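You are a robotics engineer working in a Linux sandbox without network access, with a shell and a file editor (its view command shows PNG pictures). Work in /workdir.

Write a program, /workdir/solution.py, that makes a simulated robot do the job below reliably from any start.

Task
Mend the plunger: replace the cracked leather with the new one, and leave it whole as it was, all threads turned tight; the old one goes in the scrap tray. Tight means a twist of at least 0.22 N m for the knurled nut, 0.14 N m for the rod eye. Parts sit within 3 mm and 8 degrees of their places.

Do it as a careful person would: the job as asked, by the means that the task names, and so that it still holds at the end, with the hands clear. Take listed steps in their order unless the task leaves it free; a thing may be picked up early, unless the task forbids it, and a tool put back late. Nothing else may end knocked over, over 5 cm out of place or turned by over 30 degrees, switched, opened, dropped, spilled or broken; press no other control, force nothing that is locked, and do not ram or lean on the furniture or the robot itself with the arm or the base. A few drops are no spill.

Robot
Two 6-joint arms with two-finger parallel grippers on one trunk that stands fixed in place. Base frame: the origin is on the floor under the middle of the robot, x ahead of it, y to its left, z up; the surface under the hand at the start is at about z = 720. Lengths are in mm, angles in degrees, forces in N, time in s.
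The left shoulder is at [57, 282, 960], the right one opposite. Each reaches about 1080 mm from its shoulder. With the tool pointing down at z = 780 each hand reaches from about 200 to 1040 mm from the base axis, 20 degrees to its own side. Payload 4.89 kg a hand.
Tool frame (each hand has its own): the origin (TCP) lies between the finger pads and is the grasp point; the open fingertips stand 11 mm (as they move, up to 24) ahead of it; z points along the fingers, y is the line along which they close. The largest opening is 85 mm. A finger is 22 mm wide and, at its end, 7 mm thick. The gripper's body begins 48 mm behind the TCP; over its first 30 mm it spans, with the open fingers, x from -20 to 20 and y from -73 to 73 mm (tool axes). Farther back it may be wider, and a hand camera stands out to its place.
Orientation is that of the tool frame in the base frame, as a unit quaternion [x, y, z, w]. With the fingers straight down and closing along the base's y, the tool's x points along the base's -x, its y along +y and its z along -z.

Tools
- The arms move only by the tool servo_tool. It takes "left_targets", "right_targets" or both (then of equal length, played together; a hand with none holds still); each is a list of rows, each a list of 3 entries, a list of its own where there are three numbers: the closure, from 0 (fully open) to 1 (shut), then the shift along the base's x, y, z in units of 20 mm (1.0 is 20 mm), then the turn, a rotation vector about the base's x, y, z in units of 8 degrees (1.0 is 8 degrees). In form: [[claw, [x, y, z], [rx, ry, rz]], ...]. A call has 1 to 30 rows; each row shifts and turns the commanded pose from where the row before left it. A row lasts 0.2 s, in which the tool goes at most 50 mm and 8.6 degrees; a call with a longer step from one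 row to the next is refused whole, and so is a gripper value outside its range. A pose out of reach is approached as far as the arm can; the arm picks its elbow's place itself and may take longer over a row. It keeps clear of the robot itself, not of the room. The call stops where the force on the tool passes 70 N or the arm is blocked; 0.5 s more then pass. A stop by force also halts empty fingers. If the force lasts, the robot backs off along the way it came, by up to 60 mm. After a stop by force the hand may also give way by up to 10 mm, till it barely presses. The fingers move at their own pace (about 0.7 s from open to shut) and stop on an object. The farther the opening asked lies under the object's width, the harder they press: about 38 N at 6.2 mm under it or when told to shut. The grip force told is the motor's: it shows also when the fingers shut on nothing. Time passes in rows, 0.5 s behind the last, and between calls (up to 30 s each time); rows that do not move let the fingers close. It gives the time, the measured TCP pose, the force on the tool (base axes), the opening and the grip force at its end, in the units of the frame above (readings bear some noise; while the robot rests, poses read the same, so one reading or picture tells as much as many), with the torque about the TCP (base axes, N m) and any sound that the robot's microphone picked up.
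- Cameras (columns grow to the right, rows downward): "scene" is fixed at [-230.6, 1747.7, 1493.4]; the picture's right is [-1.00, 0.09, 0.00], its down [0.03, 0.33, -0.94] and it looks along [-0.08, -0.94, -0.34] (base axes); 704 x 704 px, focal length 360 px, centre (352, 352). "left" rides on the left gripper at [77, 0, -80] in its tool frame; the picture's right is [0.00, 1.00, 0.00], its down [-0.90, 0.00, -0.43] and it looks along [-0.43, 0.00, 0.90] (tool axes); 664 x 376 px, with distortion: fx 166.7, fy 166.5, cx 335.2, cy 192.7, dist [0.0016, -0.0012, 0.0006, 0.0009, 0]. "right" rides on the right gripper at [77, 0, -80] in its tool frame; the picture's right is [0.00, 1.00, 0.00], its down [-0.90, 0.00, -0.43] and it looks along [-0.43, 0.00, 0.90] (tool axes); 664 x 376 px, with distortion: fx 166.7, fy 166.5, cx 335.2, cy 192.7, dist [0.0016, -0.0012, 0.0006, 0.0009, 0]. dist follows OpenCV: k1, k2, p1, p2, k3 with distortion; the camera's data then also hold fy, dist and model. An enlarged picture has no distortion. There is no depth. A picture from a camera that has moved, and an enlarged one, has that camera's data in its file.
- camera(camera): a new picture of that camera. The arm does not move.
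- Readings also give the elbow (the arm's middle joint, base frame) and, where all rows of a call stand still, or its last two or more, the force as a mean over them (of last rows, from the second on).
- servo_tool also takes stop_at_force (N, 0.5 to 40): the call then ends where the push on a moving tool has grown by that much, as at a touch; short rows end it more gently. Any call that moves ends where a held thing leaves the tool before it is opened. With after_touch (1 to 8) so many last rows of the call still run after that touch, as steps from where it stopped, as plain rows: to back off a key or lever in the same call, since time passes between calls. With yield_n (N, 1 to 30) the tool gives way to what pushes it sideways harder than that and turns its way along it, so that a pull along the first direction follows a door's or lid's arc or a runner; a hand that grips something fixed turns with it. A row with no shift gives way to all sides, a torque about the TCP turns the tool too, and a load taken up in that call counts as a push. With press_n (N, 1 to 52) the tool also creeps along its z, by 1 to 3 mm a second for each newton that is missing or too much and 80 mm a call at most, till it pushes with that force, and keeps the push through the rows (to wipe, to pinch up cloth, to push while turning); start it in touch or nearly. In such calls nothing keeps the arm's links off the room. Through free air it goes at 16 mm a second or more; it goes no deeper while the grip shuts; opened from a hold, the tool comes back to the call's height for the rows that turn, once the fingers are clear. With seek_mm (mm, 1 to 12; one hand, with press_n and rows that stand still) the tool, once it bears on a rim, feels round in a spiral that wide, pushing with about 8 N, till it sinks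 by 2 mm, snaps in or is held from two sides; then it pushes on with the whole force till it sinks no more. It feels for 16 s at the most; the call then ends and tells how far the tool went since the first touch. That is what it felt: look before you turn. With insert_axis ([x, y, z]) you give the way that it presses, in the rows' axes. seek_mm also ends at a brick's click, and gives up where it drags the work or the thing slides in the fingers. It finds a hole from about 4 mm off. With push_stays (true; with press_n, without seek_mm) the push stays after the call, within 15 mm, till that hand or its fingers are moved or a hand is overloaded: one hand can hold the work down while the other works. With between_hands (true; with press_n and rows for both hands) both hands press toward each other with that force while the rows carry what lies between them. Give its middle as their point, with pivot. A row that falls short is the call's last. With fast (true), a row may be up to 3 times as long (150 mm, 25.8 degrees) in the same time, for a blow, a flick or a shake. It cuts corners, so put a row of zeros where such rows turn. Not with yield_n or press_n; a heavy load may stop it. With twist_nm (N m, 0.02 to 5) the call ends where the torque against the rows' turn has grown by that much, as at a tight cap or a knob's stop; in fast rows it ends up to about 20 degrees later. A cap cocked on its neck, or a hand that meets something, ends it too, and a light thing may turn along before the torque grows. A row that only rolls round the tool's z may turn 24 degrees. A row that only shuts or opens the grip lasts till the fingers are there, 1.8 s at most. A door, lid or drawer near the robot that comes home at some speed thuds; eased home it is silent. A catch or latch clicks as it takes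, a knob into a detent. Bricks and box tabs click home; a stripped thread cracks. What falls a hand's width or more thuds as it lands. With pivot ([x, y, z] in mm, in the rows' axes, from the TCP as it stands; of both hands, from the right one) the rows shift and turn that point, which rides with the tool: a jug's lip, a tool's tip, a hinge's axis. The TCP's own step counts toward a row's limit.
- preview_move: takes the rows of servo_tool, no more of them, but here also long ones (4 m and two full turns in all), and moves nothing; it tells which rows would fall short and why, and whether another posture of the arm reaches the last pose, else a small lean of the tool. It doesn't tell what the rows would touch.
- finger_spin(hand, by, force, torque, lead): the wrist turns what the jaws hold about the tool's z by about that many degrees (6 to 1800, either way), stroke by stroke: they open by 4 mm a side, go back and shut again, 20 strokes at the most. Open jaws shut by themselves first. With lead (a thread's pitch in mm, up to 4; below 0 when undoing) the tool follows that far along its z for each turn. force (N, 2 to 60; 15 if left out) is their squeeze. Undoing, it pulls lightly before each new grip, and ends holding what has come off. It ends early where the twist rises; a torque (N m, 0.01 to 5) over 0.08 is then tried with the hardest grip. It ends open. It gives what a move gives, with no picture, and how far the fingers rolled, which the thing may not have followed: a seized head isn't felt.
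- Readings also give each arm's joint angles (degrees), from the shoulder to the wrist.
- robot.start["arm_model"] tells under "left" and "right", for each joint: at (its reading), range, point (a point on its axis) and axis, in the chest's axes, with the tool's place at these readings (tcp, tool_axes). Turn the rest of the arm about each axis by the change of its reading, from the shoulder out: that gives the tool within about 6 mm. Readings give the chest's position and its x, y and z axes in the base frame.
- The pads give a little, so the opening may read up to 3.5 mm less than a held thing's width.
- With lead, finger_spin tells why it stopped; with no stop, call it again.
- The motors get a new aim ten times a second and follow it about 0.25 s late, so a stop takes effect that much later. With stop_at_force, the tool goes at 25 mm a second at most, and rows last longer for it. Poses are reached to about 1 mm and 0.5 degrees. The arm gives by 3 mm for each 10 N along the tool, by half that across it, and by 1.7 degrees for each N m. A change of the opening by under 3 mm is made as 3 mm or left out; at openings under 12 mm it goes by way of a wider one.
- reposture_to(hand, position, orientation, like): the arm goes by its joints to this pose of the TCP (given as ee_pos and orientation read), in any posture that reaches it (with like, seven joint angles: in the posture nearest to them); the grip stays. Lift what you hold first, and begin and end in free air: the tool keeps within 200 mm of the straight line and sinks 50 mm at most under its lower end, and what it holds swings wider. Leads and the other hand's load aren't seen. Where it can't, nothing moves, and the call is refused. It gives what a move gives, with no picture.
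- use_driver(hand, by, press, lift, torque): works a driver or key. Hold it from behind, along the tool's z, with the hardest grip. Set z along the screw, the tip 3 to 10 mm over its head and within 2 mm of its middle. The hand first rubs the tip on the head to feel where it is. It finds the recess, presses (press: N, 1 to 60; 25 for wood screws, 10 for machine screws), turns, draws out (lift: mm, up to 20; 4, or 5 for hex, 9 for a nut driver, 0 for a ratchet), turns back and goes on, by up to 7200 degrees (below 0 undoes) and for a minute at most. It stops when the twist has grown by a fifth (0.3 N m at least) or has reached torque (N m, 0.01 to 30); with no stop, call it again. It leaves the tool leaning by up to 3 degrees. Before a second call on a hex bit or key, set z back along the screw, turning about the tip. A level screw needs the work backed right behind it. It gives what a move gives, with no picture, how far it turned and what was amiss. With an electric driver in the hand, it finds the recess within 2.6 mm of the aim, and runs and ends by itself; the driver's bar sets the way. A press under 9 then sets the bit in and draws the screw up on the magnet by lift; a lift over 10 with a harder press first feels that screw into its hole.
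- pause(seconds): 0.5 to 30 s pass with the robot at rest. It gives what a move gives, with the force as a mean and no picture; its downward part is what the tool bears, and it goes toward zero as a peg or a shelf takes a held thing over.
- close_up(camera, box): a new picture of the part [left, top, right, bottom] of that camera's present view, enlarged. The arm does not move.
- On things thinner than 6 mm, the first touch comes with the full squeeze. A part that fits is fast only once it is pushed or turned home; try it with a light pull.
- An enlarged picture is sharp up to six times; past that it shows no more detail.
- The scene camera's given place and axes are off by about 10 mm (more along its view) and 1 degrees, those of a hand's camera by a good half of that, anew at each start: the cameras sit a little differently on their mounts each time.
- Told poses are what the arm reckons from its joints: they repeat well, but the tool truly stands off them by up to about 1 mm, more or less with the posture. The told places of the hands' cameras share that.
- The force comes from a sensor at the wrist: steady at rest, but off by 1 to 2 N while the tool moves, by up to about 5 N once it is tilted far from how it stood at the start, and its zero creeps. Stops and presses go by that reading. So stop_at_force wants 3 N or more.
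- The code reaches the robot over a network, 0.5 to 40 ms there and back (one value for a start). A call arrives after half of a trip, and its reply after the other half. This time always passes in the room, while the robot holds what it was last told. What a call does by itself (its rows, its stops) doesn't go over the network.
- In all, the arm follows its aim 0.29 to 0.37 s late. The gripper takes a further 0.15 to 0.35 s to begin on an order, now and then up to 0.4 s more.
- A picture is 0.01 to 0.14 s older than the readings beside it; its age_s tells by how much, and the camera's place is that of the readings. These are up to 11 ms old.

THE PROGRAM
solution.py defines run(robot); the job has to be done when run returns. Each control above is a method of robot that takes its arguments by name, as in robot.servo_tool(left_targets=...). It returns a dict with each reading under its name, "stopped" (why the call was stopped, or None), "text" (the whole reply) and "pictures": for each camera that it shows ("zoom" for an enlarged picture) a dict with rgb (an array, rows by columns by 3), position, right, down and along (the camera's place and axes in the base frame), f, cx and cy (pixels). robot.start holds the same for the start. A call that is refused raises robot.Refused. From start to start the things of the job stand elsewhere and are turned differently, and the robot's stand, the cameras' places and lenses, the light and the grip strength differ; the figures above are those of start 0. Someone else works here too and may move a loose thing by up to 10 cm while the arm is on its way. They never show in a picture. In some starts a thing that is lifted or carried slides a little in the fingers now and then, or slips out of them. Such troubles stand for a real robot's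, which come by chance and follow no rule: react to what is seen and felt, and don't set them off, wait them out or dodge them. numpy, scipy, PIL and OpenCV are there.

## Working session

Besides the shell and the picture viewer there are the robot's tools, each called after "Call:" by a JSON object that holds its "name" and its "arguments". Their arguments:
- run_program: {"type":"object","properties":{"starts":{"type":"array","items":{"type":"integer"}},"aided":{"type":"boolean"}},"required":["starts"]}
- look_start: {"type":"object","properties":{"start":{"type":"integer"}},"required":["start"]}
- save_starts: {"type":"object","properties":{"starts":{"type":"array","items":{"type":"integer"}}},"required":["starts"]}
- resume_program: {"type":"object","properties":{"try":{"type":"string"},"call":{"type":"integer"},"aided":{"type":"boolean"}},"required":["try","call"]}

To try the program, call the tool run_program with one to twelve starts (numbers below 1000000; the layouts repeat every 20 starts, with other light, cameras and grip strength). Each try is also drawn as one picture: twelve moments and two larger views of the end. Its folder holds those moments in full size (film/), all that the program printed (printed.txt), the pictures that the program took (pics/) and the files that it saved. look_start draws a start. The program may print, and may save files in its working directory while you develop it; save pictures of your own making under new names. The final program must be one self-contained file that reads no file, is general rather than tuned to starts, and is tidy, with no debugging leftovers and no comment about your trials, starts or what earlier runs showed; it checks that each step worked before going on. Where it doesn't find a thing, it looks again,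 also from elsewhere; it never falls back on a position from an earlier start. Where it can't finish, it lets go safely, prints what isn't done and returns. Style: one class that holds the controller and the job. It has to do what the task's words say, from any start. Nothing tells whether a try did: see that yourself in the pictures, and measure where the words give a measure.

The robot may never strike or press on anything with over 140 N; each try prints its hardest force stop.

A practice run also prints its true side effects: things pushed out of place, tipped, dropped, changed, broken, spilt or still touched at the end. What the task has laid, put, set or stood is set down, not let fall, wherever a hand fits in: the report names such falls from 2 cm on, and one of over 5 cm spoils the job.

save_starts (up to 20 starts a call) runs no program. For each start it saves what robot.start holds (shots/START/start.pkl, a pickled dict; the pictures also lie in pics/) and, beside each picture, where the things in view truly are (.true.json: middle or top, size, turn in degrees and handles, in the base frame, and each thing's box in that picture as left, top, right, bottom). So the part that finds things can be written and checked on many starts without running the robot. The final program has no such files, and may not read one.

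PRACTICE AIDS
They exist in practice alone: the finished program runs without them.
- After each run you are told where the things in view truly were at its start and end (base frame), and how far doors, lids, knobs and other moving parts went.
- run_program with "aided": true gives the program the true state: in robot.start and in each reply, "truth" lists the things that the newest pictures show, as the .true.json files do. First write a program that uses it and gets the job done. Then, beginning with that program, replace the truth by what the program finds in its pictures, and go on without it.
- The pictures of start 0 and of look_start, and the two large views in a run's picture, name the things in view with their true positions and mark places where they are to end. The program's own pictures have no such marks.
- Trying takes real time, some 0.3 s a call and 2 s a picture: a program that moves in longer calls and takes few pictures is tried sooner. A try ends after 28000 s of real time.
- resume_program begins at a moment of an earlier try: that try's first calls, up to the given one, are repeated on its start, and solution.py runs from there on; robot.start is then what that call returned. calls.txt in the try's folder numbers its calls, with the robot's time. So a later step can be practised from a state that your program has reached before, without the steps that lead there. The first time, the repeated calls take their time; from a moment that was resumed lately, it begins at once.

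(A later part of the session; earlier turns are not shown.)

```bash
cd /workdir && cat dev/p2_vision.py
```

```text
# ---------------------------------------------------------------- pictures

FIXED = np.zeros((6, 1))
SLIDING = np.diag([8.0, 8, 0, 0, 0, 0.2])
LOOSE = np.diag([8.0, 8, 4, 0.15, 0.15, 0.2])
MOUNT_PLAY = (6, 6, 6, 0.012, 0.012, 0.012)


def make_view(picture, mount):
    """A picture without distortion; mount is the camera's shift and turn from where it is told to be."""
    lens = np.array([[picture["f"], 0, picture["cx"]], [0, picture.get("fy", picture["f"]), picture["cy"]], [0, 0, 1.0]])
    rgb = picture["rgb"].astype(np.float32)
    if picture.get("dist") is not None:
        maps = cv2.initUndistortRectifyMap(lens, np.array(picture["dist"], float), None, lens, rgb.shape[1::-1], cv2.CV_32F)
        rgb = cv2.remap(rgb, *maps, cv2.INTER_LINEAR, borderMode=cv2.BORDER_REPLICATE)
    log = cv2.GaussianBlur(np.log(rgb + 12), (0, 0), 0.8)
    axes = np.column_stack([picture["right"], picture["down"], picture["along"]])
    return SimpleNamespace(
        log=log, tone=np.dstack([log.mean(2), log[..., 0] - log[..., 1], log[..., 1] - log[..., 2]]),
        hidden=np.zeros(rgb.shape[:2], np.uint8), shape=rgb.shape[:2], lens=lens, mount=mount,
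        told_axes=Rotation.from_matrix(axes).as_matrix(), told_eye=np.array(picture["position"], float))


def camera_pose(view):
    return (view.told_eye + view.told_axes @ view.mount[:3],
            view.told_axes @ Rotation.from_rotvec(view.mount[3:]).as_matrix())


def project(view, points):
    eye, axes = camera_pose(view)
    seen = (points - eye) @ axes @ view.lens.T
    return np.clip(np.where(seen[..., 2:] > 1, seen[..., :2] / np.maximum(seen[..., 2:], 1), -1e4), -1e4, 1e4)


def pixels_per_mm(view, place):
    eye, axes = camera_pose(view)
    return view.lens[0, 0] / max((place - eye) @ axes[:, 2], 20)


def sample(image, pixels):
    """The image's values at a table of pixels."""
    pixels = pixels.astype(np.float32)
    return cv2.remap(image, pixels[..., 0], pixels[..., 1], cv2.INTER_LINEAR, borderMode=cv2.BORDER_REPLICATE)


def hide(view, points):
    """Mark what lies behind the hull of these points."""
    cv2.fillConvexPoly(view.hidden, cv2.convexHull(project(view, points).astype(np.int32)), 1)


def shown(view, pixels):
    """Which pixels lie in the picture and not behind the hand."""
    inner = np.clip(pixels, 3, np.array(view.shape[::-1]) - 5)
    return np.all(inner == pixels, axis=-1) & (view.hidden[inner[..., 1].astype(int), inner[..., 0].astype(int)] == 0)


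def in_sight(view, points, things):
    free = shown(view, project(view, points))
    rays = unit(camera_pose(view)[0] - points)
    for thing in things:
        way = middle(thing) - points
        near = free & (np.linalg.norm(np.cross(way, rays), axis=1) < thing.kind.size)
        steps = points[near, None] + rays[near, None] * np.geomspace(0.8, 130, 36)[:, None]
        steps = (steps - thing.place) @ thing.axes
        free[near] = ~np.any([piece.contains(steps) for piece in thing.kind.pieces], axis=(0, 2))
    return free


def visible_edges(view, group, others):
    """Points on the rims and outlines of some bodies that the view shows, and the edges' directions."""
    eye, points, tangents = camera_pose(view)[0], [], []
    for thing in group:
        for piece in thing.kind.pieces:
            rim, along = piece.edges((eye - thing.place) @ thing.axes)
            points.append(rim @ thing.axes.T + thing.place)
            tangents.append(along @ thing.axes.T)
    points, tangents = np.vstack(points), np.vstack(tangents)
    free = in_sight(view, points, [*group, *others])
    return points[free], tangents[free]


def best_shift(view, scale, pixels, normals, reach):
    """The shift in pixels, of up to reach mm, at which an outline lies best on the picture's edges."""
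    shrink = min(1.0, 1.0 / scale)
    small = cv2.resize(view.log, None, fx=shrink, fy=shrink, interpolation=cv2.INTER_AREA)
    small = cv2.GaussianBlur(small, (0, 0), 0.7)
    gx, gy = (cv2.Sobel(small, cv2.CV_32F, *way, scale=1 / 8) for way in ((1, 0), (0, 1)))
    strength = (gx * gx + gy * gy).sum(2) + 0.07 ** 2
    field = np.dstack([(gx * gx - gy * gy).sum(2), 2 * (gx * gy).sum(2)]) / strength[..., None]
    span = np.arange(-np.ceil(reach * scale * shrink), np.ceil(reach * scale * shrink) + 1)
    shifts = grid(span, span).reshape(-1, 2)
    met = sample(field, (pixels + 0.5) * shrink - 0.5 + shifts[:, None])
    doubled = np.c_[normals[:, 0] ** 2 - normals[:, 1] ** 2, 2 * normals[:, 0] * normals[:, 1]]
    return shifts[np.argmax((met * doubled).sum((1, 2)))] / shrink


def nearest_edges(view, pixels, normals, reach):
    """For each point, how far along its normal the likeliest edge lies, and how clear it is."""
    steps = np.linspace(-1.5 * reach - 2, 1.5 * reach + 2, 41)
    pitch = steps[1] - steps[0]
    line = pixels[:, None] + normals[:, None] * steps[:, None]
    aside = normals[:, None, ::-1] * [1.5, -1.5]
    profile = sum(sample(view.log, line + k * aside) for k in (-1, 0, 1)) / 3
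    rise = np.linalg.norm(profile[:, 2:] - profile[:, :-2], axis=2) / (2 * pitch)
    left, mid, right = rise[:, :-2], rise[:, 1:-1], rise[:, 2:]
    offset = steps[2:-2] + pitch * 0.5 * (left - right) / np.minimum(left - 2 * mid + right, -1e-9)
    clear = np.where((mid > left) & (mid >= right), mid ** 2 / (mid ** 2 + 0.04 ** 2), 0)
    best = np.argmax(np.sqrt(clear * mid) * np.exp(-0.5 * (steps[2:-2] / reach) ** 2), axis=1)
    rows = np.arange(len(best))
    clear = clear[rows, best]
    return np.where(clear > 0, offset[rows, best], 0), clear


def fit(views, group, freedom, reach, others=(), mount_play=np.zeros(6)):
    """Move some bodies as one till their edges lie on those of the pictures; give the share that do.

    freedom: columns of (shift, turn) that they may make, each as long as is likely.
    mount_play: the same for the camera on its mount, which is then corrected in place.
    """
    basis = np.zeros((12, freedom.shape[1] + 6))
    basis[:6, :-6], basis[6:, -6:] = freedom, np.diag(mount_play)
    moved, lead = np.zeros(basis.shape[1]), group[0]
    for step, radius in enumerate((2.0, 2.0, 1.5, 1.0, 0.7, 0.5, 0.4, 0.4)):
        if step in (0, 1, 4):
            outlines = [visible_edges(view, group, others) for view in views]
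            outlines = [((points - lead.place) @ lead.axes, along @ lead.axes) for points, along in outlines]
        rows, misses, weights, hits = [], [], [], []
        for view, (points, along) in zip(views, outlines):
            if len(points) < 30:
                continue
            points, scale = points @ lead.axes.T + lead.place, pixels_per_mm(view, middle(lead))
            pixels = project(view, points)
            normals = unit(project(view, points + 0.1 * along @ lead.axes.T) - pixels)[:, ::-1] * [1, -1]
            shift = best_shift(view, scale, pixels, normals, reach) if step == 0 else np.zeros(2)
            offset, clear = nearest_edges(view, pixels + shift, normals, max(radius * scale, 1.2))
            eye, axes = camera_pose(view)
            seen = (points - eye) @ axes
            slope = np.c_[normals, -(normals * seen[:, :2]).sum(1) / seen[:, 2]] * view.lens[0, 0] / seen[:, 2:]
            pull = slope @ axes.T
            rows.append(np.c_[pull, np.cross(points - lead.place, pull), -slope, np.cross(slope, seen)] / scale)
            misses.append((offset + normals @ shift) / scale)
            weights.append(clear)
            hits.append(clear * np.exp(-0.5 * (offset / max(0.4 * scale, 1.0)) ** 2))
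        if not rows:
            return 0.0
        rows, misses, clear = np.vstack(rows) @ basis, np.concatenate(misses), np.concatenate(weights)
        weights = clear
        for _ in range(5):
            change = np.linalg.solve(rows.T @ (rows * weights[:, None]) + np.eye(len(moved)),
                                     rows.T @ (misses * weights) - moved)
            weights = clear / (1 + ((misses - rows @ change) / (0.5 * radius)) ** 2)
        moved += change
        change = basis @ change
        move_rigidly(group, change[:3], Rotation.from_rotvec(change[3:6]).as_matrix())
        views[0].mount += change[6:]
    return float(np.concatenate(hits).mean())


def likeness(tones, name):
    """How well these tones, less the bench's, suit a thing: from 0 to 1."""
    return np.exp(-0.5 * (((tones - KINDS[name].colour) / KINDS[name].spread) ** 2).sum(-1))


def colour_match(view, thing, others, wood):
    """How well the picture's colour suits a thing where it should show."""
    points = surface(thing)
    points = points[in_sight(view, points, [thing, *others])]
    if len(points) < 20:
        return 0.0
    pixels = project(view, points)
    pixels += 0.1 * (pixels.mean(0) - pixels)
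    return float(likeness(np.median(sample(view.tone, pixels[None])[0], axis=0) - wood, thing.name))


def wood_tone(view, bench):
    """The tone of the bench top in a picture from above."""
    pixels = project(view, bench)
    tones = sample(view.tone, pixels)[shown(view, pixels)]
    warm = (np.abs(tones[:, 1] - 0.33) < 0.2) & (np.abs(tones[:, 2] - 0.5) < 0.28)
    return np.median(tones[warm] if warm.sum() > 50 else tones, axis=0)


def bare_wood(view, wood):
    """1 where a picture shows a patch of wood, else 0."""
    tone = view.tone - wood
    like = (tone[..., 0] > -1.1) & (np.abs(tone[..., 1] - 0.02) < 0.12) & (np.abs(tone[..., 2] - 0.02) < 0.17)
    return cv2.morphologyEx(like.astype(np.uint8), cv2.MORPH_OPEN, np.ones((7, 7), np.uint8))


def coloured_spots(view, name, wood, plane, allowed, count):
    """The likeliest places of a thing in a level grid of points, by a patch of its colour and size."""
    pitch = plane[1, 0, 0] - plane[0, 0, 0]
    pixels = project(view, plane)
    like = likeness(sample(view.tone, pixels) - wood, name).astype(np.float32) * shown(view, pixels)
    radius = min(KINDS[name].size, 60) / pitch
    score = (cv2.GaussianBlur(like, (0, 0), 0.6 * radius) - cv2.GaussianBlur(like, (0, 0), 1.8 * radius)) * allowed
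    spots = []
    while len(spots) < count and score.max() > 0.03:
        spots.append(plane.reshape(-1, 3)[score.argmax()])
        score[apart(plane, spots[-1]) < 2 * radius * pitch] = 0
    return spots
```

```bash
cd /workdir && sed -n 1,420p dev/p3_job.py
```

```text
# ---------------------------------------------------------------- the job

BENCH_HEIGHT, BOARD_HEIGHT = 720.0, 10.0
ABOVE_LEATHER = (FOLLOWER, NUT, DISC, WEIGHT, EYE)
THREAD_TURNS = 6
BENCH, ROD = "bench", "rod"
REST = {"left": np.array([430.0, 330, 1150, 0, 0]), "right": np.array([430.0, -330, 1150, 0, 0])}
BLOCKED = 50.0
FAIR_FIT, GOOD_FIT = 0.42, 0.6


class PlungerJob:
    """The controller of both arms, which work in turn, and the steps of the job."""

    def __init__(self, robot):
        self.robot, self.state = robot, robot.start
        self.arms = [make_arm(side, robot.start) for side in ("right", "left")]
        self.bench = BENCH_HEIGHT
        self.things, self.seen_in, self.tight = {}, {}, set()
        self.hold = self.board = self.ring_heading = None
        self.zero = np.zeros(6)
        self.taken = np.zeros((0, 3))
        self.space = grid(np.arange(280, 1100, 20), np.arange(-720, 721, 20), self.bench + np.arange(0, 300, 20))
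        self.empty = np.zeros(self.space.shape[:3], bool)

    # ------------------------------------------------------------ readings and moves

    def read(self, name):
        return np.array(self.state[f"{self.arm.side}_{name}"], float)

    def tool_axes(self):
        return Rotation.from_quat(self.read("orientation")).as_matrix()

    def pose(self):
        axes = self.tool_axes()
        rough = bearing_of(self.arm, self.read("joint angles"))
        bearing = rough + off_multiple(heading(axes[:, 1]) - 90 - rough, 360)
        return np.r_[self.read("ee_pos"), bearing, np.degrees(np.arctan2(axes[2, 0], -axes[2, 2]))]

    def load(self):
        """Force and torque on the tool, less what was read before the last grip."""
        return np.r_[self.read("ft_force"), self.read("moment")] - self.zero

    def room(self, way):
        """How far the wrist can still roll: anticlockwise from above if way is 1, clockwise if -1."""
        roll = self.read("joint angles")[-1] * np.sign(self.arm.axes[5, 2])
        return np.abs(self.arm.range[5]).min() - 7 - way * roll

    def send(self, steps, **options):
        """Play steps of (shift, turn) and tell whether they were stopped. A held part is kept track of."""
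        rows = [[self.arm.claw, (step[:3] / 20).tolist(), (step[3:] / 8).tolist()] for step in np.array(steps, float)]
        for first in range(0, len(rows), 30):
            self.state = self.robot.servo_tool(**{self.arm.side + "_targets": rows[first:first + 30]}, **options)
            if self.hold:
                hold, thing = self.hold, self.things[self.hold.name]
                thing.place, thing.axes = self.read("ee_pos") + self.tool_axes() @ hold.place, self.tool_axes() @ hold.axes
                if self.read("opening") < hold.width - 7 or "left the tool" in (self.state["stopped"] or ""):
                    self.hold = None
                    raise InterruptedError(f"the {hold.name} slipped out of the fingers")
            if self.state["stopped"]:
                return True
        return False

    def glide(self, goal, exact=False):
        """Go straight to a pose through free air."""
        start = self.pose()
        change = goal - start
        count = int(max(np.linalg.norm(change[:3]) / (28 if self.hold else 45), np.linalg.norm(change[3:]) / 8)) + 1
        path = np.linspace(start, goal, count + 1)
        axes = np.concatenate([[self.tool_axes()], frames(path[1:])])
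        turns = Rotation.from_matrix(axes[1:] @ axes[:-1].transpose(0, 2, 1)).as_rotvec(degrees=True)
        stopped = self.send(np.c_[np.diff(path[:, :3], axis=0), turns])
        miss = np.abs(self.pose() - goal).max()
        if stopped or miss > 6:
            raise InterruptedError(f"the {self.arm.side} hand did not get where it was sent")
        if exact and miss > 0.6:
            self.glide(goal)

    def travel(self, goal):
        """Go to a pose by way of the lowest level at which the way across is clear."""
        start, opening = self.pose(), self.read("opening") if self.hold else 85
        count = int(max(apart(start, goal) / 20, np.abs(goal - start)[3:].max() / 12)) + 2
        ways = []
        for level in max(start[2], goal[2]) + np.arange(0, 301, 30):
            across = np.linspace(start, goal, count)
            across[:, 2] = level
            ways.append((self.crowding(self.arm, across, opening, opening, carried=self.hold).max(), level, across))
            if ways[-1][0] < 0.15:
                break
        crowded, _, across = min(ways)
        if crowded >= BLOCKED:
            raise InterruptedError(f"the {self.arm.side} hand has no free way")
        for corner in (across[0], across[-1], goal):
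            if np.abs(corner - self.pose()).max() > 1.5:
                self.glide(corner)

    def sink(self, depth, beyond=0.0):
        """Go down by feel, gently at both ends; tell whether something was touched."""
        marks = [0.0]
        while marks[-1] < depth + beyond:
            marks.append(marks[-1] + (1.5 if depth - marks[-1] < 9 else 2.5 if marks[-1] < 12 else 5))
        steps = np.diff(np.minimum(marks, depth + beyond))
        return self.send([[0, 0, -step, 0, 0, 0] for step in steps], stop_at_force=3.5)

    def rise(self, height):
        """Go up by feel."""
        count = int(height / 5) + 1
        if height > 1 and self.send([[0, 0, height / count, 0, 0, 0]] * count, stop_at_force=12):
            raise InterruptedError("something holds the hand down")

    def roll(self, degrees, lead=0.0, pace=23.5, still=0, **options):
        """Turn about the vertical, rising by lead for each turn anticlockwise; tell whether it was stopped."""
        count = int(abs(degrees) / pace) + 1
        step = np.array([0, 0, lead / 360, 0, 0, 1]) * degrees / count
        return self.send([step] * count + [np.zeros(6)] * still, **options)

    def open_to(self, opening):
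        self.hold, self.arm.claw = None, float(np.clip(1 - opening / 85, 0, 1))
        self.send([np.zeros(6)])

    def grip(self, thing, width):
        """Shut the fingers on a thing that lies between them."""
        self.zero += self.load()
        self.open_to(0)
        if abs(self.read("opening") - width) > 5:
            self.open_to(width + 18)
            raise InterruptedError(f"the fingers missed the {thing.name}")
        self.hold = self.in_tool(thing, self.read("ee_pos"), self.tool_axes(), width)
        self.hold.place[1] -= middle(self.hold)[1]

    @staticmethod
    def in_tool(thing, tcp, axes, width):
        """A thing as a hand in this pose holds it."""
        hold = body(thing.name, (thing.place - tcp) @ axes, axes.T @ thing.axes)
        hold.width = width
        return hold

    def use(self, arm):
        """Make this the working arm, with the other at rest and the plunger measured by its camera."""
        if arm is not self.arm:
            self.travel(REST[self.arm.side])
            self.arm = arm
            if arm.rod is not None:
                self.adopt(arm.rod)
        if arm.rod is None:
            self.calibrate()

    # ------------------------------------------------------------ room to move

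    def obstacles(self, arm, skip):
        """Points on known things, on whatever else stands on the bench, and on the resting arm."""
        solid = np.logical_and.accumulate(~self.empty, axis=2)
        for thing in self.things.values():
            solid[apart(self.space[:, :, 0], thing.place) < thing.kind.size + 25] = False
        inner = np.all([np.roll(solid, step, axis) for step in (-1, 1) for axis in range(3)], axis=0)
        points = [self.space[solid & ~inner & (self.space[..., 2] > self.bench + 10)], self.taken]
        points += [surface(thing) for name, thing in self.things.items() if name != skip]
        if self.board is not None:
            top = grid(*[np.arange(-70, 71, 7)] * 2, [0]).reshape(-1, 3)
            points.append(self.board + top[np.linalg.norm(top, axis=1) < 72])
        other = self.arms[arm is self.arms[0]]
        rest = REST[other.side]
        spine = np.vstack([postures(other, rest[None])[1][0], rest[:3] + np.outer([30, 80], UP)])
        points.append((spine[:, None] + 65 * unit(grid(*[(-1, 0, 1)] * 3).reshape(-1, 3))).reshape(-1, 3))
        return np.vstack(points)

    def crowding(self, arm, poses, narrow, wide, skip=None, carried=None):
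        """For each pose: 0 with room all round, more near things, BLOCKED or more where it cannot be taken."""
        tree = cKDTree(self.obstacles(arm, carried.name if carried else skip))
        spare, links = postures(arm, poses)
        boxes, costs = hand_boxes(narrow, wide), np.full(len(poses), np.inf)
        wanted = np.array([room for _, _, room in boxes] + [30, 12])
        for k in np.flatnonzero(spare > 4):
            tcp, axes = poses[k, :3], frames(poses[k])
            near = np.vstack([tree.data[tree.query_ball_point(tcp - 50 * axes[:, 2], 140)] - tcp, [[0, 0, 999]]]) @ axes
            folded = np.c_[near[:, 0], np.abs(near[:, 1]), near[:, 2]]
            gaps = [min(box_gaps(folded, low, high), (box_corners(low, high) @ axes[2]).min() + tcp[2] - self.bench)
                    for low, high, _ in boxes]
            gaps += [tree.query(links[k], distance_upper_bound=90)[0].min() - 50, np.inf]
            if carried:
                skin = carried.kind.skin
                gaps[-1] = box_gaps((near - carried.place) @ carried.axes, skin.min(0), skin.max(0))
            costs[k] = (np.maximum(1 - np.array(gaps) / wanted, 0) ** 2).sum() + BLOCKED * (min(gaps) < 0.3)
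        return costs + 0.3 * np.maximum(1 - spare / 20, 0) ** 2

    def free_spot(self, name):
        """A place on the bench near the stand, with room round it."""
        stand = self.things[STAND].place
        spots = stand + grid(np.arange(-280, 41, 20), np.arange(-280, 281, 20), [0]).reshape(-1, 3)
        points = self.obstacles(self.arm, name)
        room = cKDTree(points[points[:, 2] < self.bench + 200, :2]).query(spots[:, :2])[0]
        return spots[np.argmin(apart(spots, stand) + 0.4 * spots[:, 0] + 8 * np.maximum(85 - room, 0))]

    # ------------------------------------------------------------ seeing

    def masked(self, view):
        """Mark the fingers and what they hold in a view."""
        tcp, axes, opening = self.read("ee_pos"), self.tool_axes(), float(self.read("opening"))
        for (low, high, _), ahead in zip(hand_boxes(opening, opening), (2, 4, 18)):
            corners = box_corners(np.subtract(low, 2), np.add(high, (2, 2, ahead)))
            for side in (-1, 1):
                hide(view, corners * [1, side, 1] @ axes.T + tcp)
        if self.hold:
            hide(view, surface(self.things[self.hold.name]))
        return view

    def note_empty(self, view):
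        """Where wood shows, the space before it is empty."""
        pixels = project(view, self.space.reshape(-1, self.space.shape[2], 3))
        wood = (sample(bare_wood(view, self.arm.wood), pixels) > 0) & shown(view, pixels)
        self.empty |= wood.reshape(self.empty.shape) & (self.space[..., 2] < camera_pose(view)[0][2] - 60)

    def overview(self):
        side = self.arm.side
        view = self.masked(make_view(self.robot.camera(camera=side)["pictures"][side], self.arm.mount))
        self.note_empty(view)
        return view

    def close_up(self, group, margin):
        """An enlarged picture of some bodies, or None if they are not in view."""
        arm, axes = self.arm, self.tool_axes()
        camera = SimpleNamespace(told_eye=self.read("ee_pos") + axes @ arm.camera_place, told_axes=axes @ arm.camera_axes,
                                 lens=arm.lens, mount=arm.mount)
        pixels = project(camera, np.vstack([surface(thing) for thing in group]))
        size, centre = np.array(arm.shape[::-1]), np.median(pixels, axis=0)
        if np.any(centre < 5) or np.any(centre > size - 5):
            return None
        margin *= pixels_per_mm(camera, middle(group[0]))
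        box = np.clip([pixels.min(0) - margin, pixels.max(0) + margin], 0, size)
        reply = self.robot.close_up(camera=arm.side, box=[int(edge) for edge in box.ravel()])
        return make_view(reply["pictures"]["zoom"], arm.mount)

    def look_at(self, target, elevation, distance, bearing):
        """Aim the camera at a point from about this bearing; tell whether there is room for that."""
        poses = grid([0], [0], [0], bearing + np.arange(-180, 181, 20), [elevation - 65]).reshape(-1, 5)
        poses[:, :3] = target - frames(poses) @ (self.arm.camera_place + distance * self.arm.camera_axes[:, 2])
        costs = self.crowding(self.arm, poses, 85, 85) + 0.01 * np.abs(poses[:, 3] - bearing)
        if costs.min() < BLOCKED:
            self.arm.claw = 0.0
            self.travel(poses[costs.argmin()])
        return costs.min() < BLOCKED

    def around_rod(self, thing, within=6.0):
        stand = self.things.get(STAND)
        return (stand is not None and thing.kind.seat > 0 and apart(thing.place, stand.place) < within
                and thing.place[2] > stand.place[2] + 45)

    def lies_on(self, name, place):
        """Whether a place is over the stand's base or the tray."""
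        thing = self.things.get(name)
        return thing is not None and np.all(np.abs((place - thing.place) @ thing.axes)[:2] < thing.kind.skin.max(0)[:2])

    def floor_at(self, place):
        return self.bench + 24 * self.lies_on(STAND, place) + 4 * self.lies_on(TRAY, place)

    def match(self, views, guess, reach):
        """Fit a guess to the views, square it up with what it rests on, and tell how well it suits them."""
        others = [thing for name, thing in self.things.items() if name != guess.name]
        if not guess.kind.seat:
            share = fit(views, [guess], SLIDING, reach, others)
        elif self.around_rod(guess):
            share = fit(views, [guess], np.diag([0.4, 0.4, 6, 0.003, 0.003, 0.2]), reach, others)
            share *= self.around_rod(guess, 5.0)
        else:
            share = fit(views, [guess], LOOSE, reach, others)
            floors = np.array([self.floor_at(middle(guess)), self.bench + BOARD_HEIGHT])
            floor = floors[np.abs(floors - lowest(guess)).argmin()]
            if abs(off_multiple(slant(guess.axes), 180)) < 7 and abs(lowest(guess) - floor) < 5:
                level = turn(UP, heading(guess.axes[:, 0])) @ turn(AHEAD, 180 * (guess.axes[2, 2] < 0))
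                settled = laid(guess.name, level, np.r_[middle(guess)[:2], floor])
                guess.place, guess.axes = settled.place, settled.axes
                share = fit(views, [guess], SLIDING, 5, others)
            share *= lowest(guess) > self.bench - 8
        return share * (colour_match(views[-1], guess, others, self.arm.wood) > 0.02)

    def best_guess(self, guesses, reach, earlier=()):
        """Photograph the place of some guesses and give the one that suits it, if any does."""
        view = self.close_up(guesses, reach + 4)
        if view is None:
            return None
        views, scores = [*earlier, self.masked(view)], []
        for guess in guesses:
            scores.append(self.match(views, guess, reach))
            if scores[0] > GOOD_FIT:
                break
        if max(scores) < FAIR_FIT:
            return None
        self.seen_in[guesses[0].name] = view
        return guesses[int(np.argmax(scores))]

    def attitudes(self, name):
        """The ways in which a thing may have come to rest."""
        part = KINDS[name]
        ways = [turn(UP, yaw) for yaw in range(0, part.period or 1, 20)]
        if part.seat:
            whole = part.sided or name == OLD
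            ways += [turn(UP, yaw) @ turn(LEFT, 90) for yaw in range(0, 360 if whole else 180, 24)]
            ways += [turn(AHEAD, 180)] * (whole and not part.period)
        return ways

    def recognise(self, name):
        """Look for a thing from where the hand is: at its last place, on the rod, then by its colour."""
        known, part, found = self.things.get(name), KINDS[name], None
        if known and self.around_rod(known, 70):
            stand = self.things[STAND].place
            heights = np.arange(part.seat, KINDS[STAND].height, THREAD_TURNS * part.pitch or 12)
            ways = [turn(UP, heading(known.axes[:, 0]) + yaw) for yaw in range(0, part.period or 1, 30)]
            found = self.best_guess([body(name, stand + UP * z, axes) for z in heights for axes in ways], 7)
        elif known and lowest(known) < self.bench + 40:
            found = self.best_guess([body(name, known.place, known.axes)], 15)
        if found:
            return found
        plane = grid(np.arange(300, 1080, 4), np.arange(-700, 701, 4), [self.bench + min(part.height / 2, 20)])[:, :, 0]
        view = self.overview()
        on_bench = cKDTree(self.space[self.empty[:, :, 0], 0]).query(plane, distance_upper_bound=100)[0] < 100
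        for spot in coloured_spots(view, name, self.arm.wood, plane, on_bench, 3):
            spot = np.r_[spot[:2], self.floor_at(spot) if part.seat else self.bench]
            found = self.best_guess([laid(name, axes, spot) for axes in self.attitudes(name)], 20)
            if found:
                return found
        return None

    def adopt(self, found):
        """Take a thing's place as known. What is on the rod goes with the stand."""
        if found.name == STAND and STAND in self.things:
            group = self.plunger()
            move_rigidly(group, found.place - group[0].place, found.axes @ group[0].axes.T)
            return
        if self.around_rod(found):
            seat = self.things[STAND].place + UP * found.kind.seat
            found.place = seat if found.place[2] < seat[2] + 4 else np.r_[seat[:2], found.place[2]]
            found.axes = turn(UP, heading(found.axes[:, 0]))
        if found.name == NEW and abs(lowest(found) - self.bench - BOARD_HEIGHT) < 3:
            self.board = np.r_[found.place[:2], self.bench + BOARD_HEIGHT]
        self.things[found.name] = found

    def plunger(self):
        held = self.hold and self.things[self.hold.name]
        return [self.things[STAND]] + [thing for thing in self.things.values() if self.around_rod(thing) and thing is not held]

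    def viewpoints(self, name):
        """Bring the camera to one view after another: of a thing's last place, then of the whole bench."""
        known, views = self.things.get(name), []
        if known and self.around_rod(known, 70):
            target = self.things[STAND].place + 95 * UP
            views += [(target, 42, 250, bearing) for bearing in (0, 100, -100)]
        else:
            yield
        if known:
            target = np.r_[known.place[:2], self.bench]
            views += [(target, 60, 260, 0), (target, 70, 440, 0), (target, 60, 300, 120), (target, 60, 300, -120)]
        views += [(np.array([x, y, self.bench]), 70, 440, 0) for y in (0, -280, 280) for x in (720, 520)]
        for view in views:
            if self.look_at(*view):
                yield

    def find(self, name):
        """Look for a thing till it is seen, with the other hand too."""
        for arm in sorted(self.arms, key=lambda arm: arm is not self.arm):
            if arm is not self.arm and STAND in self.things:
                self.use(arm)
            for _ in self.viewpoints(name):
                found = self.recognise(name)
                if found:
                    return self.adopt(found)
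        raise RuntimeError(f"the {name} is nowhere to be seen")

    def calibrate(self):
        """Find the plunger's place and the camera's seat on the hand together, from several sides."""
        group, views = self.plunger(), []
        for view in ((68, 330, 0), (60, 240, 110), (85, 260, -110), (42, 250, 0)):
            if self.look_at(group[0].place + 95 * UP, *view):
                self.overview()
                views.append(self.masked(self.close_up(group, 20)))
        for reach in (20, 3):
            share = fit(views, group, np.diag([20, 20, 10, 0, 0, 0.1]), reach, mount_play=MOUNT_PLAY)
        if len(views) < 3 or share < FAIR_FIT:
            self.arm.mount[:] = 0
            raise InterruptedError("the plunger could not be measured")
        if abs(group[0].place[2] - self.bench) < 4:
            move_rigidly(group, UP * (self.bench - group[0].place[2]), np.eye(3))
            fit(views, group, SLIDING, 3, mount_play=MOUNT_PLAY)
        self.bench = group[0].place[2]
        self.arm.rod = body(STAND, group[0].place, group[0].axes)

    def check_stand(self):
        """Make sure that the stand is still where it was measured."""
        found = self.recognise(STAND)
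        if found and apart(found.place, self.things[STAND].place) > 3.5:
            self.adopt(found)
            for arm in self.arms:
                arm.rod = None

    def check_hold(self):
        """See how the held part sits in the fingers now."""
        hold, axes = self.hold, self.tool_axes()
        guess = body(hold.name, self.things[hold.name].place, self.things[hold.name].axes)
        freedom = np.kron(np.eye(2), axes) * [5, 0.5, 8, 0.003, 0.15, 0.003]
        if fit([self.close_up([guess], 16)], [guess], freedom, 12) > FAIR_FIT:
            self.things[hold.name] = guess
            self.hold = self.in_tool(guess, self.read("ee_pos"), axes, hold.width)

    # ------------------------------------------------------------ choosing grips

    @staticmethod
    def grasp(thing, bearing, angle):
        """The pose that grips a thing at this angle to its axis, and the width between the fingers."""
        part, foot, axis = thing.kind, thing.place, thing.axes[:, 2]
        if axis[2] < -0.5:
            foot, axis = foot + axis * part.height, -axis
        lean = np.degrees(np.arctan2(axis @ turn(UP, bearing)[:, 0], axis[2]))
        pose = np.array([0, 0, 0, bearing, lean + angle])
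        axes, height = frames(pose), part.grip if abs(lean) < 30 else part.height / 4
        width = np.ptp(surface(thing)[part.skin[:, 2] > height] @ axes[:, 1])
        aside = -7 * np.clip(angle / 30, -1, 1)
        point = foot + axis * (height + (11 - abs(aside)) * abs(np.sin(np.radians(angle))))
        pose[:3] = point - axes @ [aside, 0, fingertip(width)]
        corner = pose[2] + fingertip(width) * axes[2, 2] - 11 * abs(axes[2, 0])
```

```bash
cd /workdir && sed -n 421,900p dev/p3_job.py
```

```text
        pose[2] += max(lowest(thing) + 2 - corner, 0)
        return pose, width

    def destination(self, name, goal):
        """Where the foot of a part first comes to rest."""
        if goal == ROD:
            return self.things[STAND].place + UP * (KINDS[name].seat + THREAD_TURNS * KINDS[name].pitch)
        return self.things[TRAY].place + 4 * UP if goal == TRAY else self.free_spot(name)

    @staticmethod
    def releases(hold, tilt, spot, bearings):
        """Poses that rest a held part squarely on a spot, at about this tilt."""
        axis = frames(np.array([0, 0, 0, 0, tilt])) @ hold.axes[:, 2]
        tilt -= off_multiple(np.degrees(np.arctan2(axis[0], axis[2])), 90)
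        axes = frames(np.array([0, 0, 0, 0, tilt]))
        level = body(hold.name, axes @ hold.place, axes @ hold.axes)
        foot = np.r_[middle(level)[:2], lowest(level)]
        return np.array([[*(spot - turn(UP, bearing) @ foot), bearing, tilt] for bearing in bearings])

    def best_release(self, arm, hold, tilt, goal, spot, bearing):
        """The pose with most room in which to set a held part down, and how crowded it is."""
        bearings, screwed = np.arange(-240, 241, 15), goal == ROD and hold.kind.pitch
        if screwed and hold.kind.period:
            ring = heading(frames(np.array([0, 0, 0, 0, tilt])) @ hold.axes[:, 0])
            bearings = self.ring_heading - ring + np.arange(-540, 541, hold.kind.period)
        poses = self.releases(hold, tilt, spot, bearings)
        costs = np.max([self.crowding(arm, poses + [0, 0, 3, -turned, 0], hold.width, hold.width + 14, hold.name)
                        for turned in ((0, 90) if screwed else (0,))], axis=0)
        costs += 0.0006 * np.abs(bearings - bearing)
        return costs.min(), poses[costs.argmin()]

    def plan(self, name, goal):
        """The best arm, bearing and angle with which to take a part to its goal, and the tilt to end with."""
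        thing, spot, plans = self.things[name], self.destination(name, goal), []
        tipped = abs(thing.axes[2, 2]) < np.cos(np.radians(12))
        first = heading(thing.axes[:, 2]) if tipped else heading(thing.axes[:, 0]) + 90
        bearings = first + np.arange(-540, 541, 180 if tipped or thing.kind.period else 15)
        bearings = bearings[np.abs(bearings) < 250]
        screwed = thing.kind.pitch and self.around_rod(thing)
        overturned = thing.kind.sided and thing.axes[2, 2] < -0.5
        angles = (0,) if screwed or thing.kind.pitch and goal == ROD else (0, 17, -17, 35, -35, 48, -48)
        for arm in self.arms:
            now = self.pose()[3] if arm is self.arm else 0
            for angle in angles[-2:] if overturned else angles:
                poses, widths = map(np.array, zip(*(self.grasp(thing, bearing, angle) for bearing in bearings)))
                costs = self.crowding(arm, poses, widths[0], widths[0] + 18, name) + BLOCKED * (np.abs(poses[:, 4]) > 60)
                costs += 0.0006 * np.abs(bearings - now) + 0.001 * bearings * bool(screwed)
                best = costs.argmin()
                if costs[best] < BLOCKED:
                    tilt = angle - 90 * np.sign(angle) * overturned
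                    hold = self.in_tool(thing, poses[best, :3], frames(poses[best]), widths[best])
                    cost = costs[best] + self.best_release(arm, hold, tilt, goal, spot, bearings[best])[0]
                    cost += 0.004 * abs(angle) + 0.1 * (angle < 0) + 0.6 * (arm is not self.arm)
                    plans.append(SimpleNamespace(cost=cost, arm=arm, bearing=bearings[best], angle=angle, tilt=tilt))
        return min((plan for plan in plans if plan.cost < BLOCKED), key=lambda plan: plan.cost, default=None)

    # ------------------------------------------------------------ threads

    def comes_free(self):
        """Pull lightly at the held part; tell whether it follows."""
        self.send([[0, 0, 4, 0, 0, 0]] + [np.zeros(6)] * 3)
        free = self.load()[2] > -3.5
        if not free:
            self.send([[0, 0, -4, 0, 0, 0]])
        return free

    def regrip(self, way, turns, slack):
        """Let go of a part that is this many turns up its thread, roll back and grip it again.

        The jaws may meet the eye's ring up to slack degrees askew and turn it on; that is given.
        """
        thing, width = self.things[self.hold.name], self.hold.width
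        part, back, gained = thing.kind, self.room(-way), 0.0
        if part.period:
            whole = (back + slack) // part.period * part.period
            back, gained = min(back, whole), max(whole - back, 0)
        goal = self.pose()[3] - way * back
        thing.place = self.things[STAND].place + UP * (part.seat + part.pitch * np.clip(turns, 0, THREAD_TURNS))
        thing.axes = turn(UP, goal + 90 if part.period else 0)
        self.open_to(max(width + 12, 42))
        self.glide(np.r_[self.pose()[:4], 0]) if abs(self.pose()[4]) > 0.7 else None
        self.roll(goal - self.pose()[3])
        self.glide(self.grasp(thing, goal, 0)[0] + [0, 0, 1.5 * (way < 0), 0, 0])
        self.grip(thing, width)
        return gained

    def unscrew(self):
        """Turn the held part up its thread till it comes free."""
        thing = self.things[self.hold.name]
        turns = (thing.place[2] - self.bench - thing.kind.seat) / thing.kind.pitch
        self.tight.discard(thing.name)
        for _ in range(2 * THREAD_TURNS):
            stroke = self.room(1)
            if self.roll(stroke, thing.kind.pitch, twist_nm=1.2):
                raise InterruptedError(f"the {thing.name} will not turn")
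            turns += stroke / 360
            if turns > THREAD_TURNS - 0.5 and self.comes_free():
                return
            turns += self.regrip(1, turns, 25) / 360
        raise InterruptedError(f"the {thing.name} does not come off its thread")

    def start_thread(self):
        """Press the held part on its thread and turn till a pull shows that it has caught; give the turn."""
        for _ in range(3):
            thing, stroke = self.things[self.hold.name], min(90, self.room(-1))
            self.send([[0, 0, -2.5, 0, 0, 0]])
            pivot = (thing.place - self.read("ee_pos")).tolist()
            cocked = self.roll(-stroke, thing.kind.pitch, pace=8, pivot=pivot, twist_nm=0.25)
            self.send([[0, 0, 2.5, 0, 0, 0]])
            if not cocked and not self.comes_free():
                return stroke
            if cocked or self.room(-1) < 30:
                break
            self.sink(4, 6)
        raise InterruptedError(f"the {self.hold.name} does not catch on its thread")

    def screw_down(self):
        """Run the held part down its thread and turn it tight."""
        name, part = self.hold.name, self.hold.kind
        left = 360 * THREAD_TURNS - self.start_thread()
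        left -= self.regrip(-1, left / 360, 25)
        while left > -540:
            if self.room(-1) < 20:
                left -= self.regrip(-1, left / 360, 25 if left > 90 else 0)
            before = self.pose()[3]
            if left > 60:
                snug = self.roll(-min(self.room(-1), left - 45), part.pitch, twist_nm=0.2)
            else:
                snug = self.roll(-min(self.room(-1), 75), part.pitch, pace=3, twist_nm=0.1)
            tight = snug and self.tighten()
            left -= before - self.pose()[3]
            if tight and left > 270:
                raise InterruptedError(f"the {name} jams before it is home")
            if tight:
                return self.tight.add(name)
        raise InterruptedError(f"the {name} does not get tight")

    def tighten(self):
        """Turn on in small steps, reading the twist at rest; tell whether the thread is well past tight."""
        needed, twists = self.hold.kind.twist, [0.0]
        while len(twists) < 30 and self.room(-1) > 2:
            self.roll(-3 if twists[-1] < needed else -1.5, still=2)
            twists.append(self.load()[5])
            if twists[-1] > 2.4 * needed or len(twists) > 5 and max(twists[-4:]) < 0.4 * needed:
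                break
        return twists[-1] > (1.5 if len(twists) == 30 else 2.4) * needed

    # ------------------------------------------------------------ taking and putting

    def clear_height(self, thing):
        """The height that fingertips or a carried part must pass to be clear of a thing, or of the rod."""
        top = surface(thing)[:, 2].max()
        return max(top, self.bench + KINDS[STAND].height) if self.around_rod(thing) else top

    def take(self, name, plan):
        """Grip a part, free it from its thread and lift it clear."""
        self.use(plan.arm)
        thing = self.things[name]
        pose, width = self.grasp(thing, plan.bearing, plan.angle)
        level = self.clear_height(thing) + 45
        self.arm.claw = float(np.clip(1 - max(width + 18, 42) / 85, 0, 1))
        self.travel(np.r_[pose[:2], level, pose[3:]])
        was = middle(thing)
        if self.around_rod(thing):
            self.check_stand()
        else:
            thing = self.best_guess([body(name, thing.place, thing.axes)], 10, [self.seen_in[name]])
        if thing is None or np.linalg.norm(middle(thing) - was) > 15:
            raise InterruptedError(f"the {name} is not where it was seen")
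        self.adopt(thing)
        pose, width = self.grasp(thing, plan.bearing, plan.angle)
        self.glide(np.r_[pose[:2], level - 12, pose[3:]], exact=True)
        if self.sink(self.pose()[2] - pose[2]):
            self.taken = np.vstack([self.taken, self.read("ee_pos") + self.tool_axes() @ [0, width / 2 + 12, fingertip(width)]])
            raise InterruptedError(f"the fingers met something beside the {name}")
        self.grip(thing, width)
        on_rod = self.around_rod(thing)
        if on_rod and thing.kind.pitch:
            self.unscrew()
        self.rise(self.bench + KINDS[STAND].height + 10 - lowest(thing) if on_rod else 10)
        self.check_hold()

    def put(self, goal, tilt):
        """Carry the held part to its goal, lower it till it rests, screw it down if need be and let go."""
        name = self.hold.name
        spot = self.destination(name, goal)
        crowded, pose = self.best_release(self.arm, self.hold, tilt, goal, spot, self.pose()[3])
        if crowded >= BLOCKED:
            raise InterruptedError(f"there is no room to set the {name} down")
        entry = {ROD: self.bench + KINDS[STAND].height, TRAY: self.bench + KINDS[TRAY].height, BENCH: self.bench + 10}[goal]
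        self.travel(pose + [0, 0, entry + 25 - spot[2], 0, 0])
        self.check_hold()
        if goal == ROD:
            self.check_stand()
        elif goal == TRAY:
            self.adopt(self.recognise(TRAY) or self.things[TRAY])
        spot = spot if goal == BENCH else self.destination(name, goal)
        pose = self.releases(self.hold, tilt, spot, [pose[3]])[0]
        if apart(pose, self.pose()) > 15:
            self.travel(pose + [0, 0, entry + 25 - spot[2], 0, 0])
        self.glide(pose + [0, 0, entry + 7 - spot[2], 0, 0], exact=True)
        self.lower(spot, goal == ROD)
        if goal == ROD and KINDS[name].pitch:
            self.screw_down()
        self.release()

    def lower(self, spot, on_rod):
        """Lower the held part till it rests at a spot's height, feeling for the rod where it catches."""
        name = self.hold.name
        for _ in range(4):
            touched = self.sink(lowest(self.things[name]) - spot[2], 12)
            if not touched or abs(lowest(self.things[name]) - spot[2]) > 2.5:
                self.check_hold()
            if touched and lowest(self.things[name]) - spot[2] < 2.5:
                return
            if touched and on_rod:
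                self.send([np.zeros(6)] * 3, press_n=6, seek_mm=6, insert_axis=[0, 0, -1])
                self.send([[0, 0, 3.5, 0, 0, 0]])
            elif touched:
                self.taken = np.vstack([self.taken, spot])
                break
        raise InterruptedError(f"the {name} does not go down to its place")

    def release(self):
        """Open the fingers and draw the hand up clear."""
        thing = self.things[self.hold.name]
        self.open_to(max(self.hold.width + 14, 42))
        self.rise(self.clear_height(thing) + 40 - self.pose()[2])

    def let_go(self):
        """After trouble: set down what is still held, and bring the open hand up clear."""
        try:
            if self.hold and not self.around_rod(self.things[self.hold.name]):
                self.put(BENCH, self.pose()[4])
        except (InterruptedError, self.robot.Refused) as trouble:
            print(f"Then {trouble}.")
        if self.hold:
            self.sink(lowest(self.things[self.hold.name]) - self.bench, 10)
            self.release()
        else:
            self.open_to(max(self.read("opening"), 42))
            self.rise(min(self.bench + 230 - self.pose()[2], 130))

    def is_at(self, thing, goal):
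        if goal == ROD:
            seated = self.around_rod(thing) and thing.place[2] < self.bench + thing.kind.seat + 1
            return seated and (thing.name in self.tight or not thing.kind.pitch)
        if goal == TRAY:
            return self.lies_on(TRAY, middle(thing)) and lowest(thing) < self.bench + 10
        return slant(thing.axes) < 12 and apart(thing.place, self.things[STAND].place) > 100

    def persist(self, step, *arguments):
        """Repeat a step till it tells that its aim is reached."""
        for _ in range(10):
            try:
                if step(*arguments):
                    return
            except (InterruptedError, self.robot.Refused) as trouble:
                print(f"Trying again: {trouble}.")
                try:
                    self.let_go()
                except InterruptedError as trouble:
                    print(f"Then {trouble}.")
        raise RuntimeError("it has been tried too often")

    def bring(self, name, goal):
        """Look where a part is; tell whether that is its goal, and if not, move it there or toward it."""
        self.use(self.arm)
        self.find(name)
        thing = self.things[name]
        if self.is_at(thing, goal):
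            return True
        if name == EYE and self.ring_heading is None:
            self.ring_heading = heading(thing.axes[:, 0])
        if goal == TRAY:
            self.find(TRAY)
        for aim in (goal, BENCH) if slant(thing.axes) < 12 or goal == TRAY else (BENCH,):
            plan = self.plan(name, aim)
            if plan:
                self.take(name, plan)
                self.put(aim, plan.tilt)
                return False
        raise RuntimeError(f"no hand can get at the {name}")

    # ------------------------------------------------------------ the whole

    def survey(self):
        """Map the bench, rest one arm, and find the plunger, the tray and the new leather."""
        for arm in self.arms:
            self.arm = arm
            view = self.masked(make_view(self.robot.start["pictures"][arm.side], arm.mount))
            arm.wood = wood_tone(view, self.space[4:26, 20:53, 0])
            self.note_empty(view)
        self.travel(REST[self.arm.side])
        self.find(STAND)
        stand = self.things[STAND]
        for name in (OLD, *ABOVE_LEATHER):
            self.things[name] = body(name, stand.place + UP * KINDS[name].seat, stand.axes)
        self.calibrate()
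        self.look_at(stand.place, 68, 440, 0)
        self.find(TRAY)
        self.find(NEW)
        return True

    def mend(self):
        steps = [(name, BENCH) for name in reversed(ABOVE_LEATHER)] + [(OLD, TRAY)]
        steps += [(name, ROD) for name in (NEW, *ABOVE_LEATHER)]
        try:
            self.persist(self.survey)
            while steps:
                self.persist(self.bring, *steps[0])
                steps.pop(0)
            print("The plunger is mended, and the old leather lies in the scrap tray.")
        except RuntimeError as reason:
            print(f"Giving up: {reason}. Not done:", "; ".join(f"{name} to the {goal}" for name, goal in steps))
        try:
            self.travel(REST[self.arm.side])
        except (InterruptedError, self.robot.Refused) as trouble:
            print(f"The hand stays where it is: {trouble}.")


def run(robot):
    PlungerJob(robot).mend()
```

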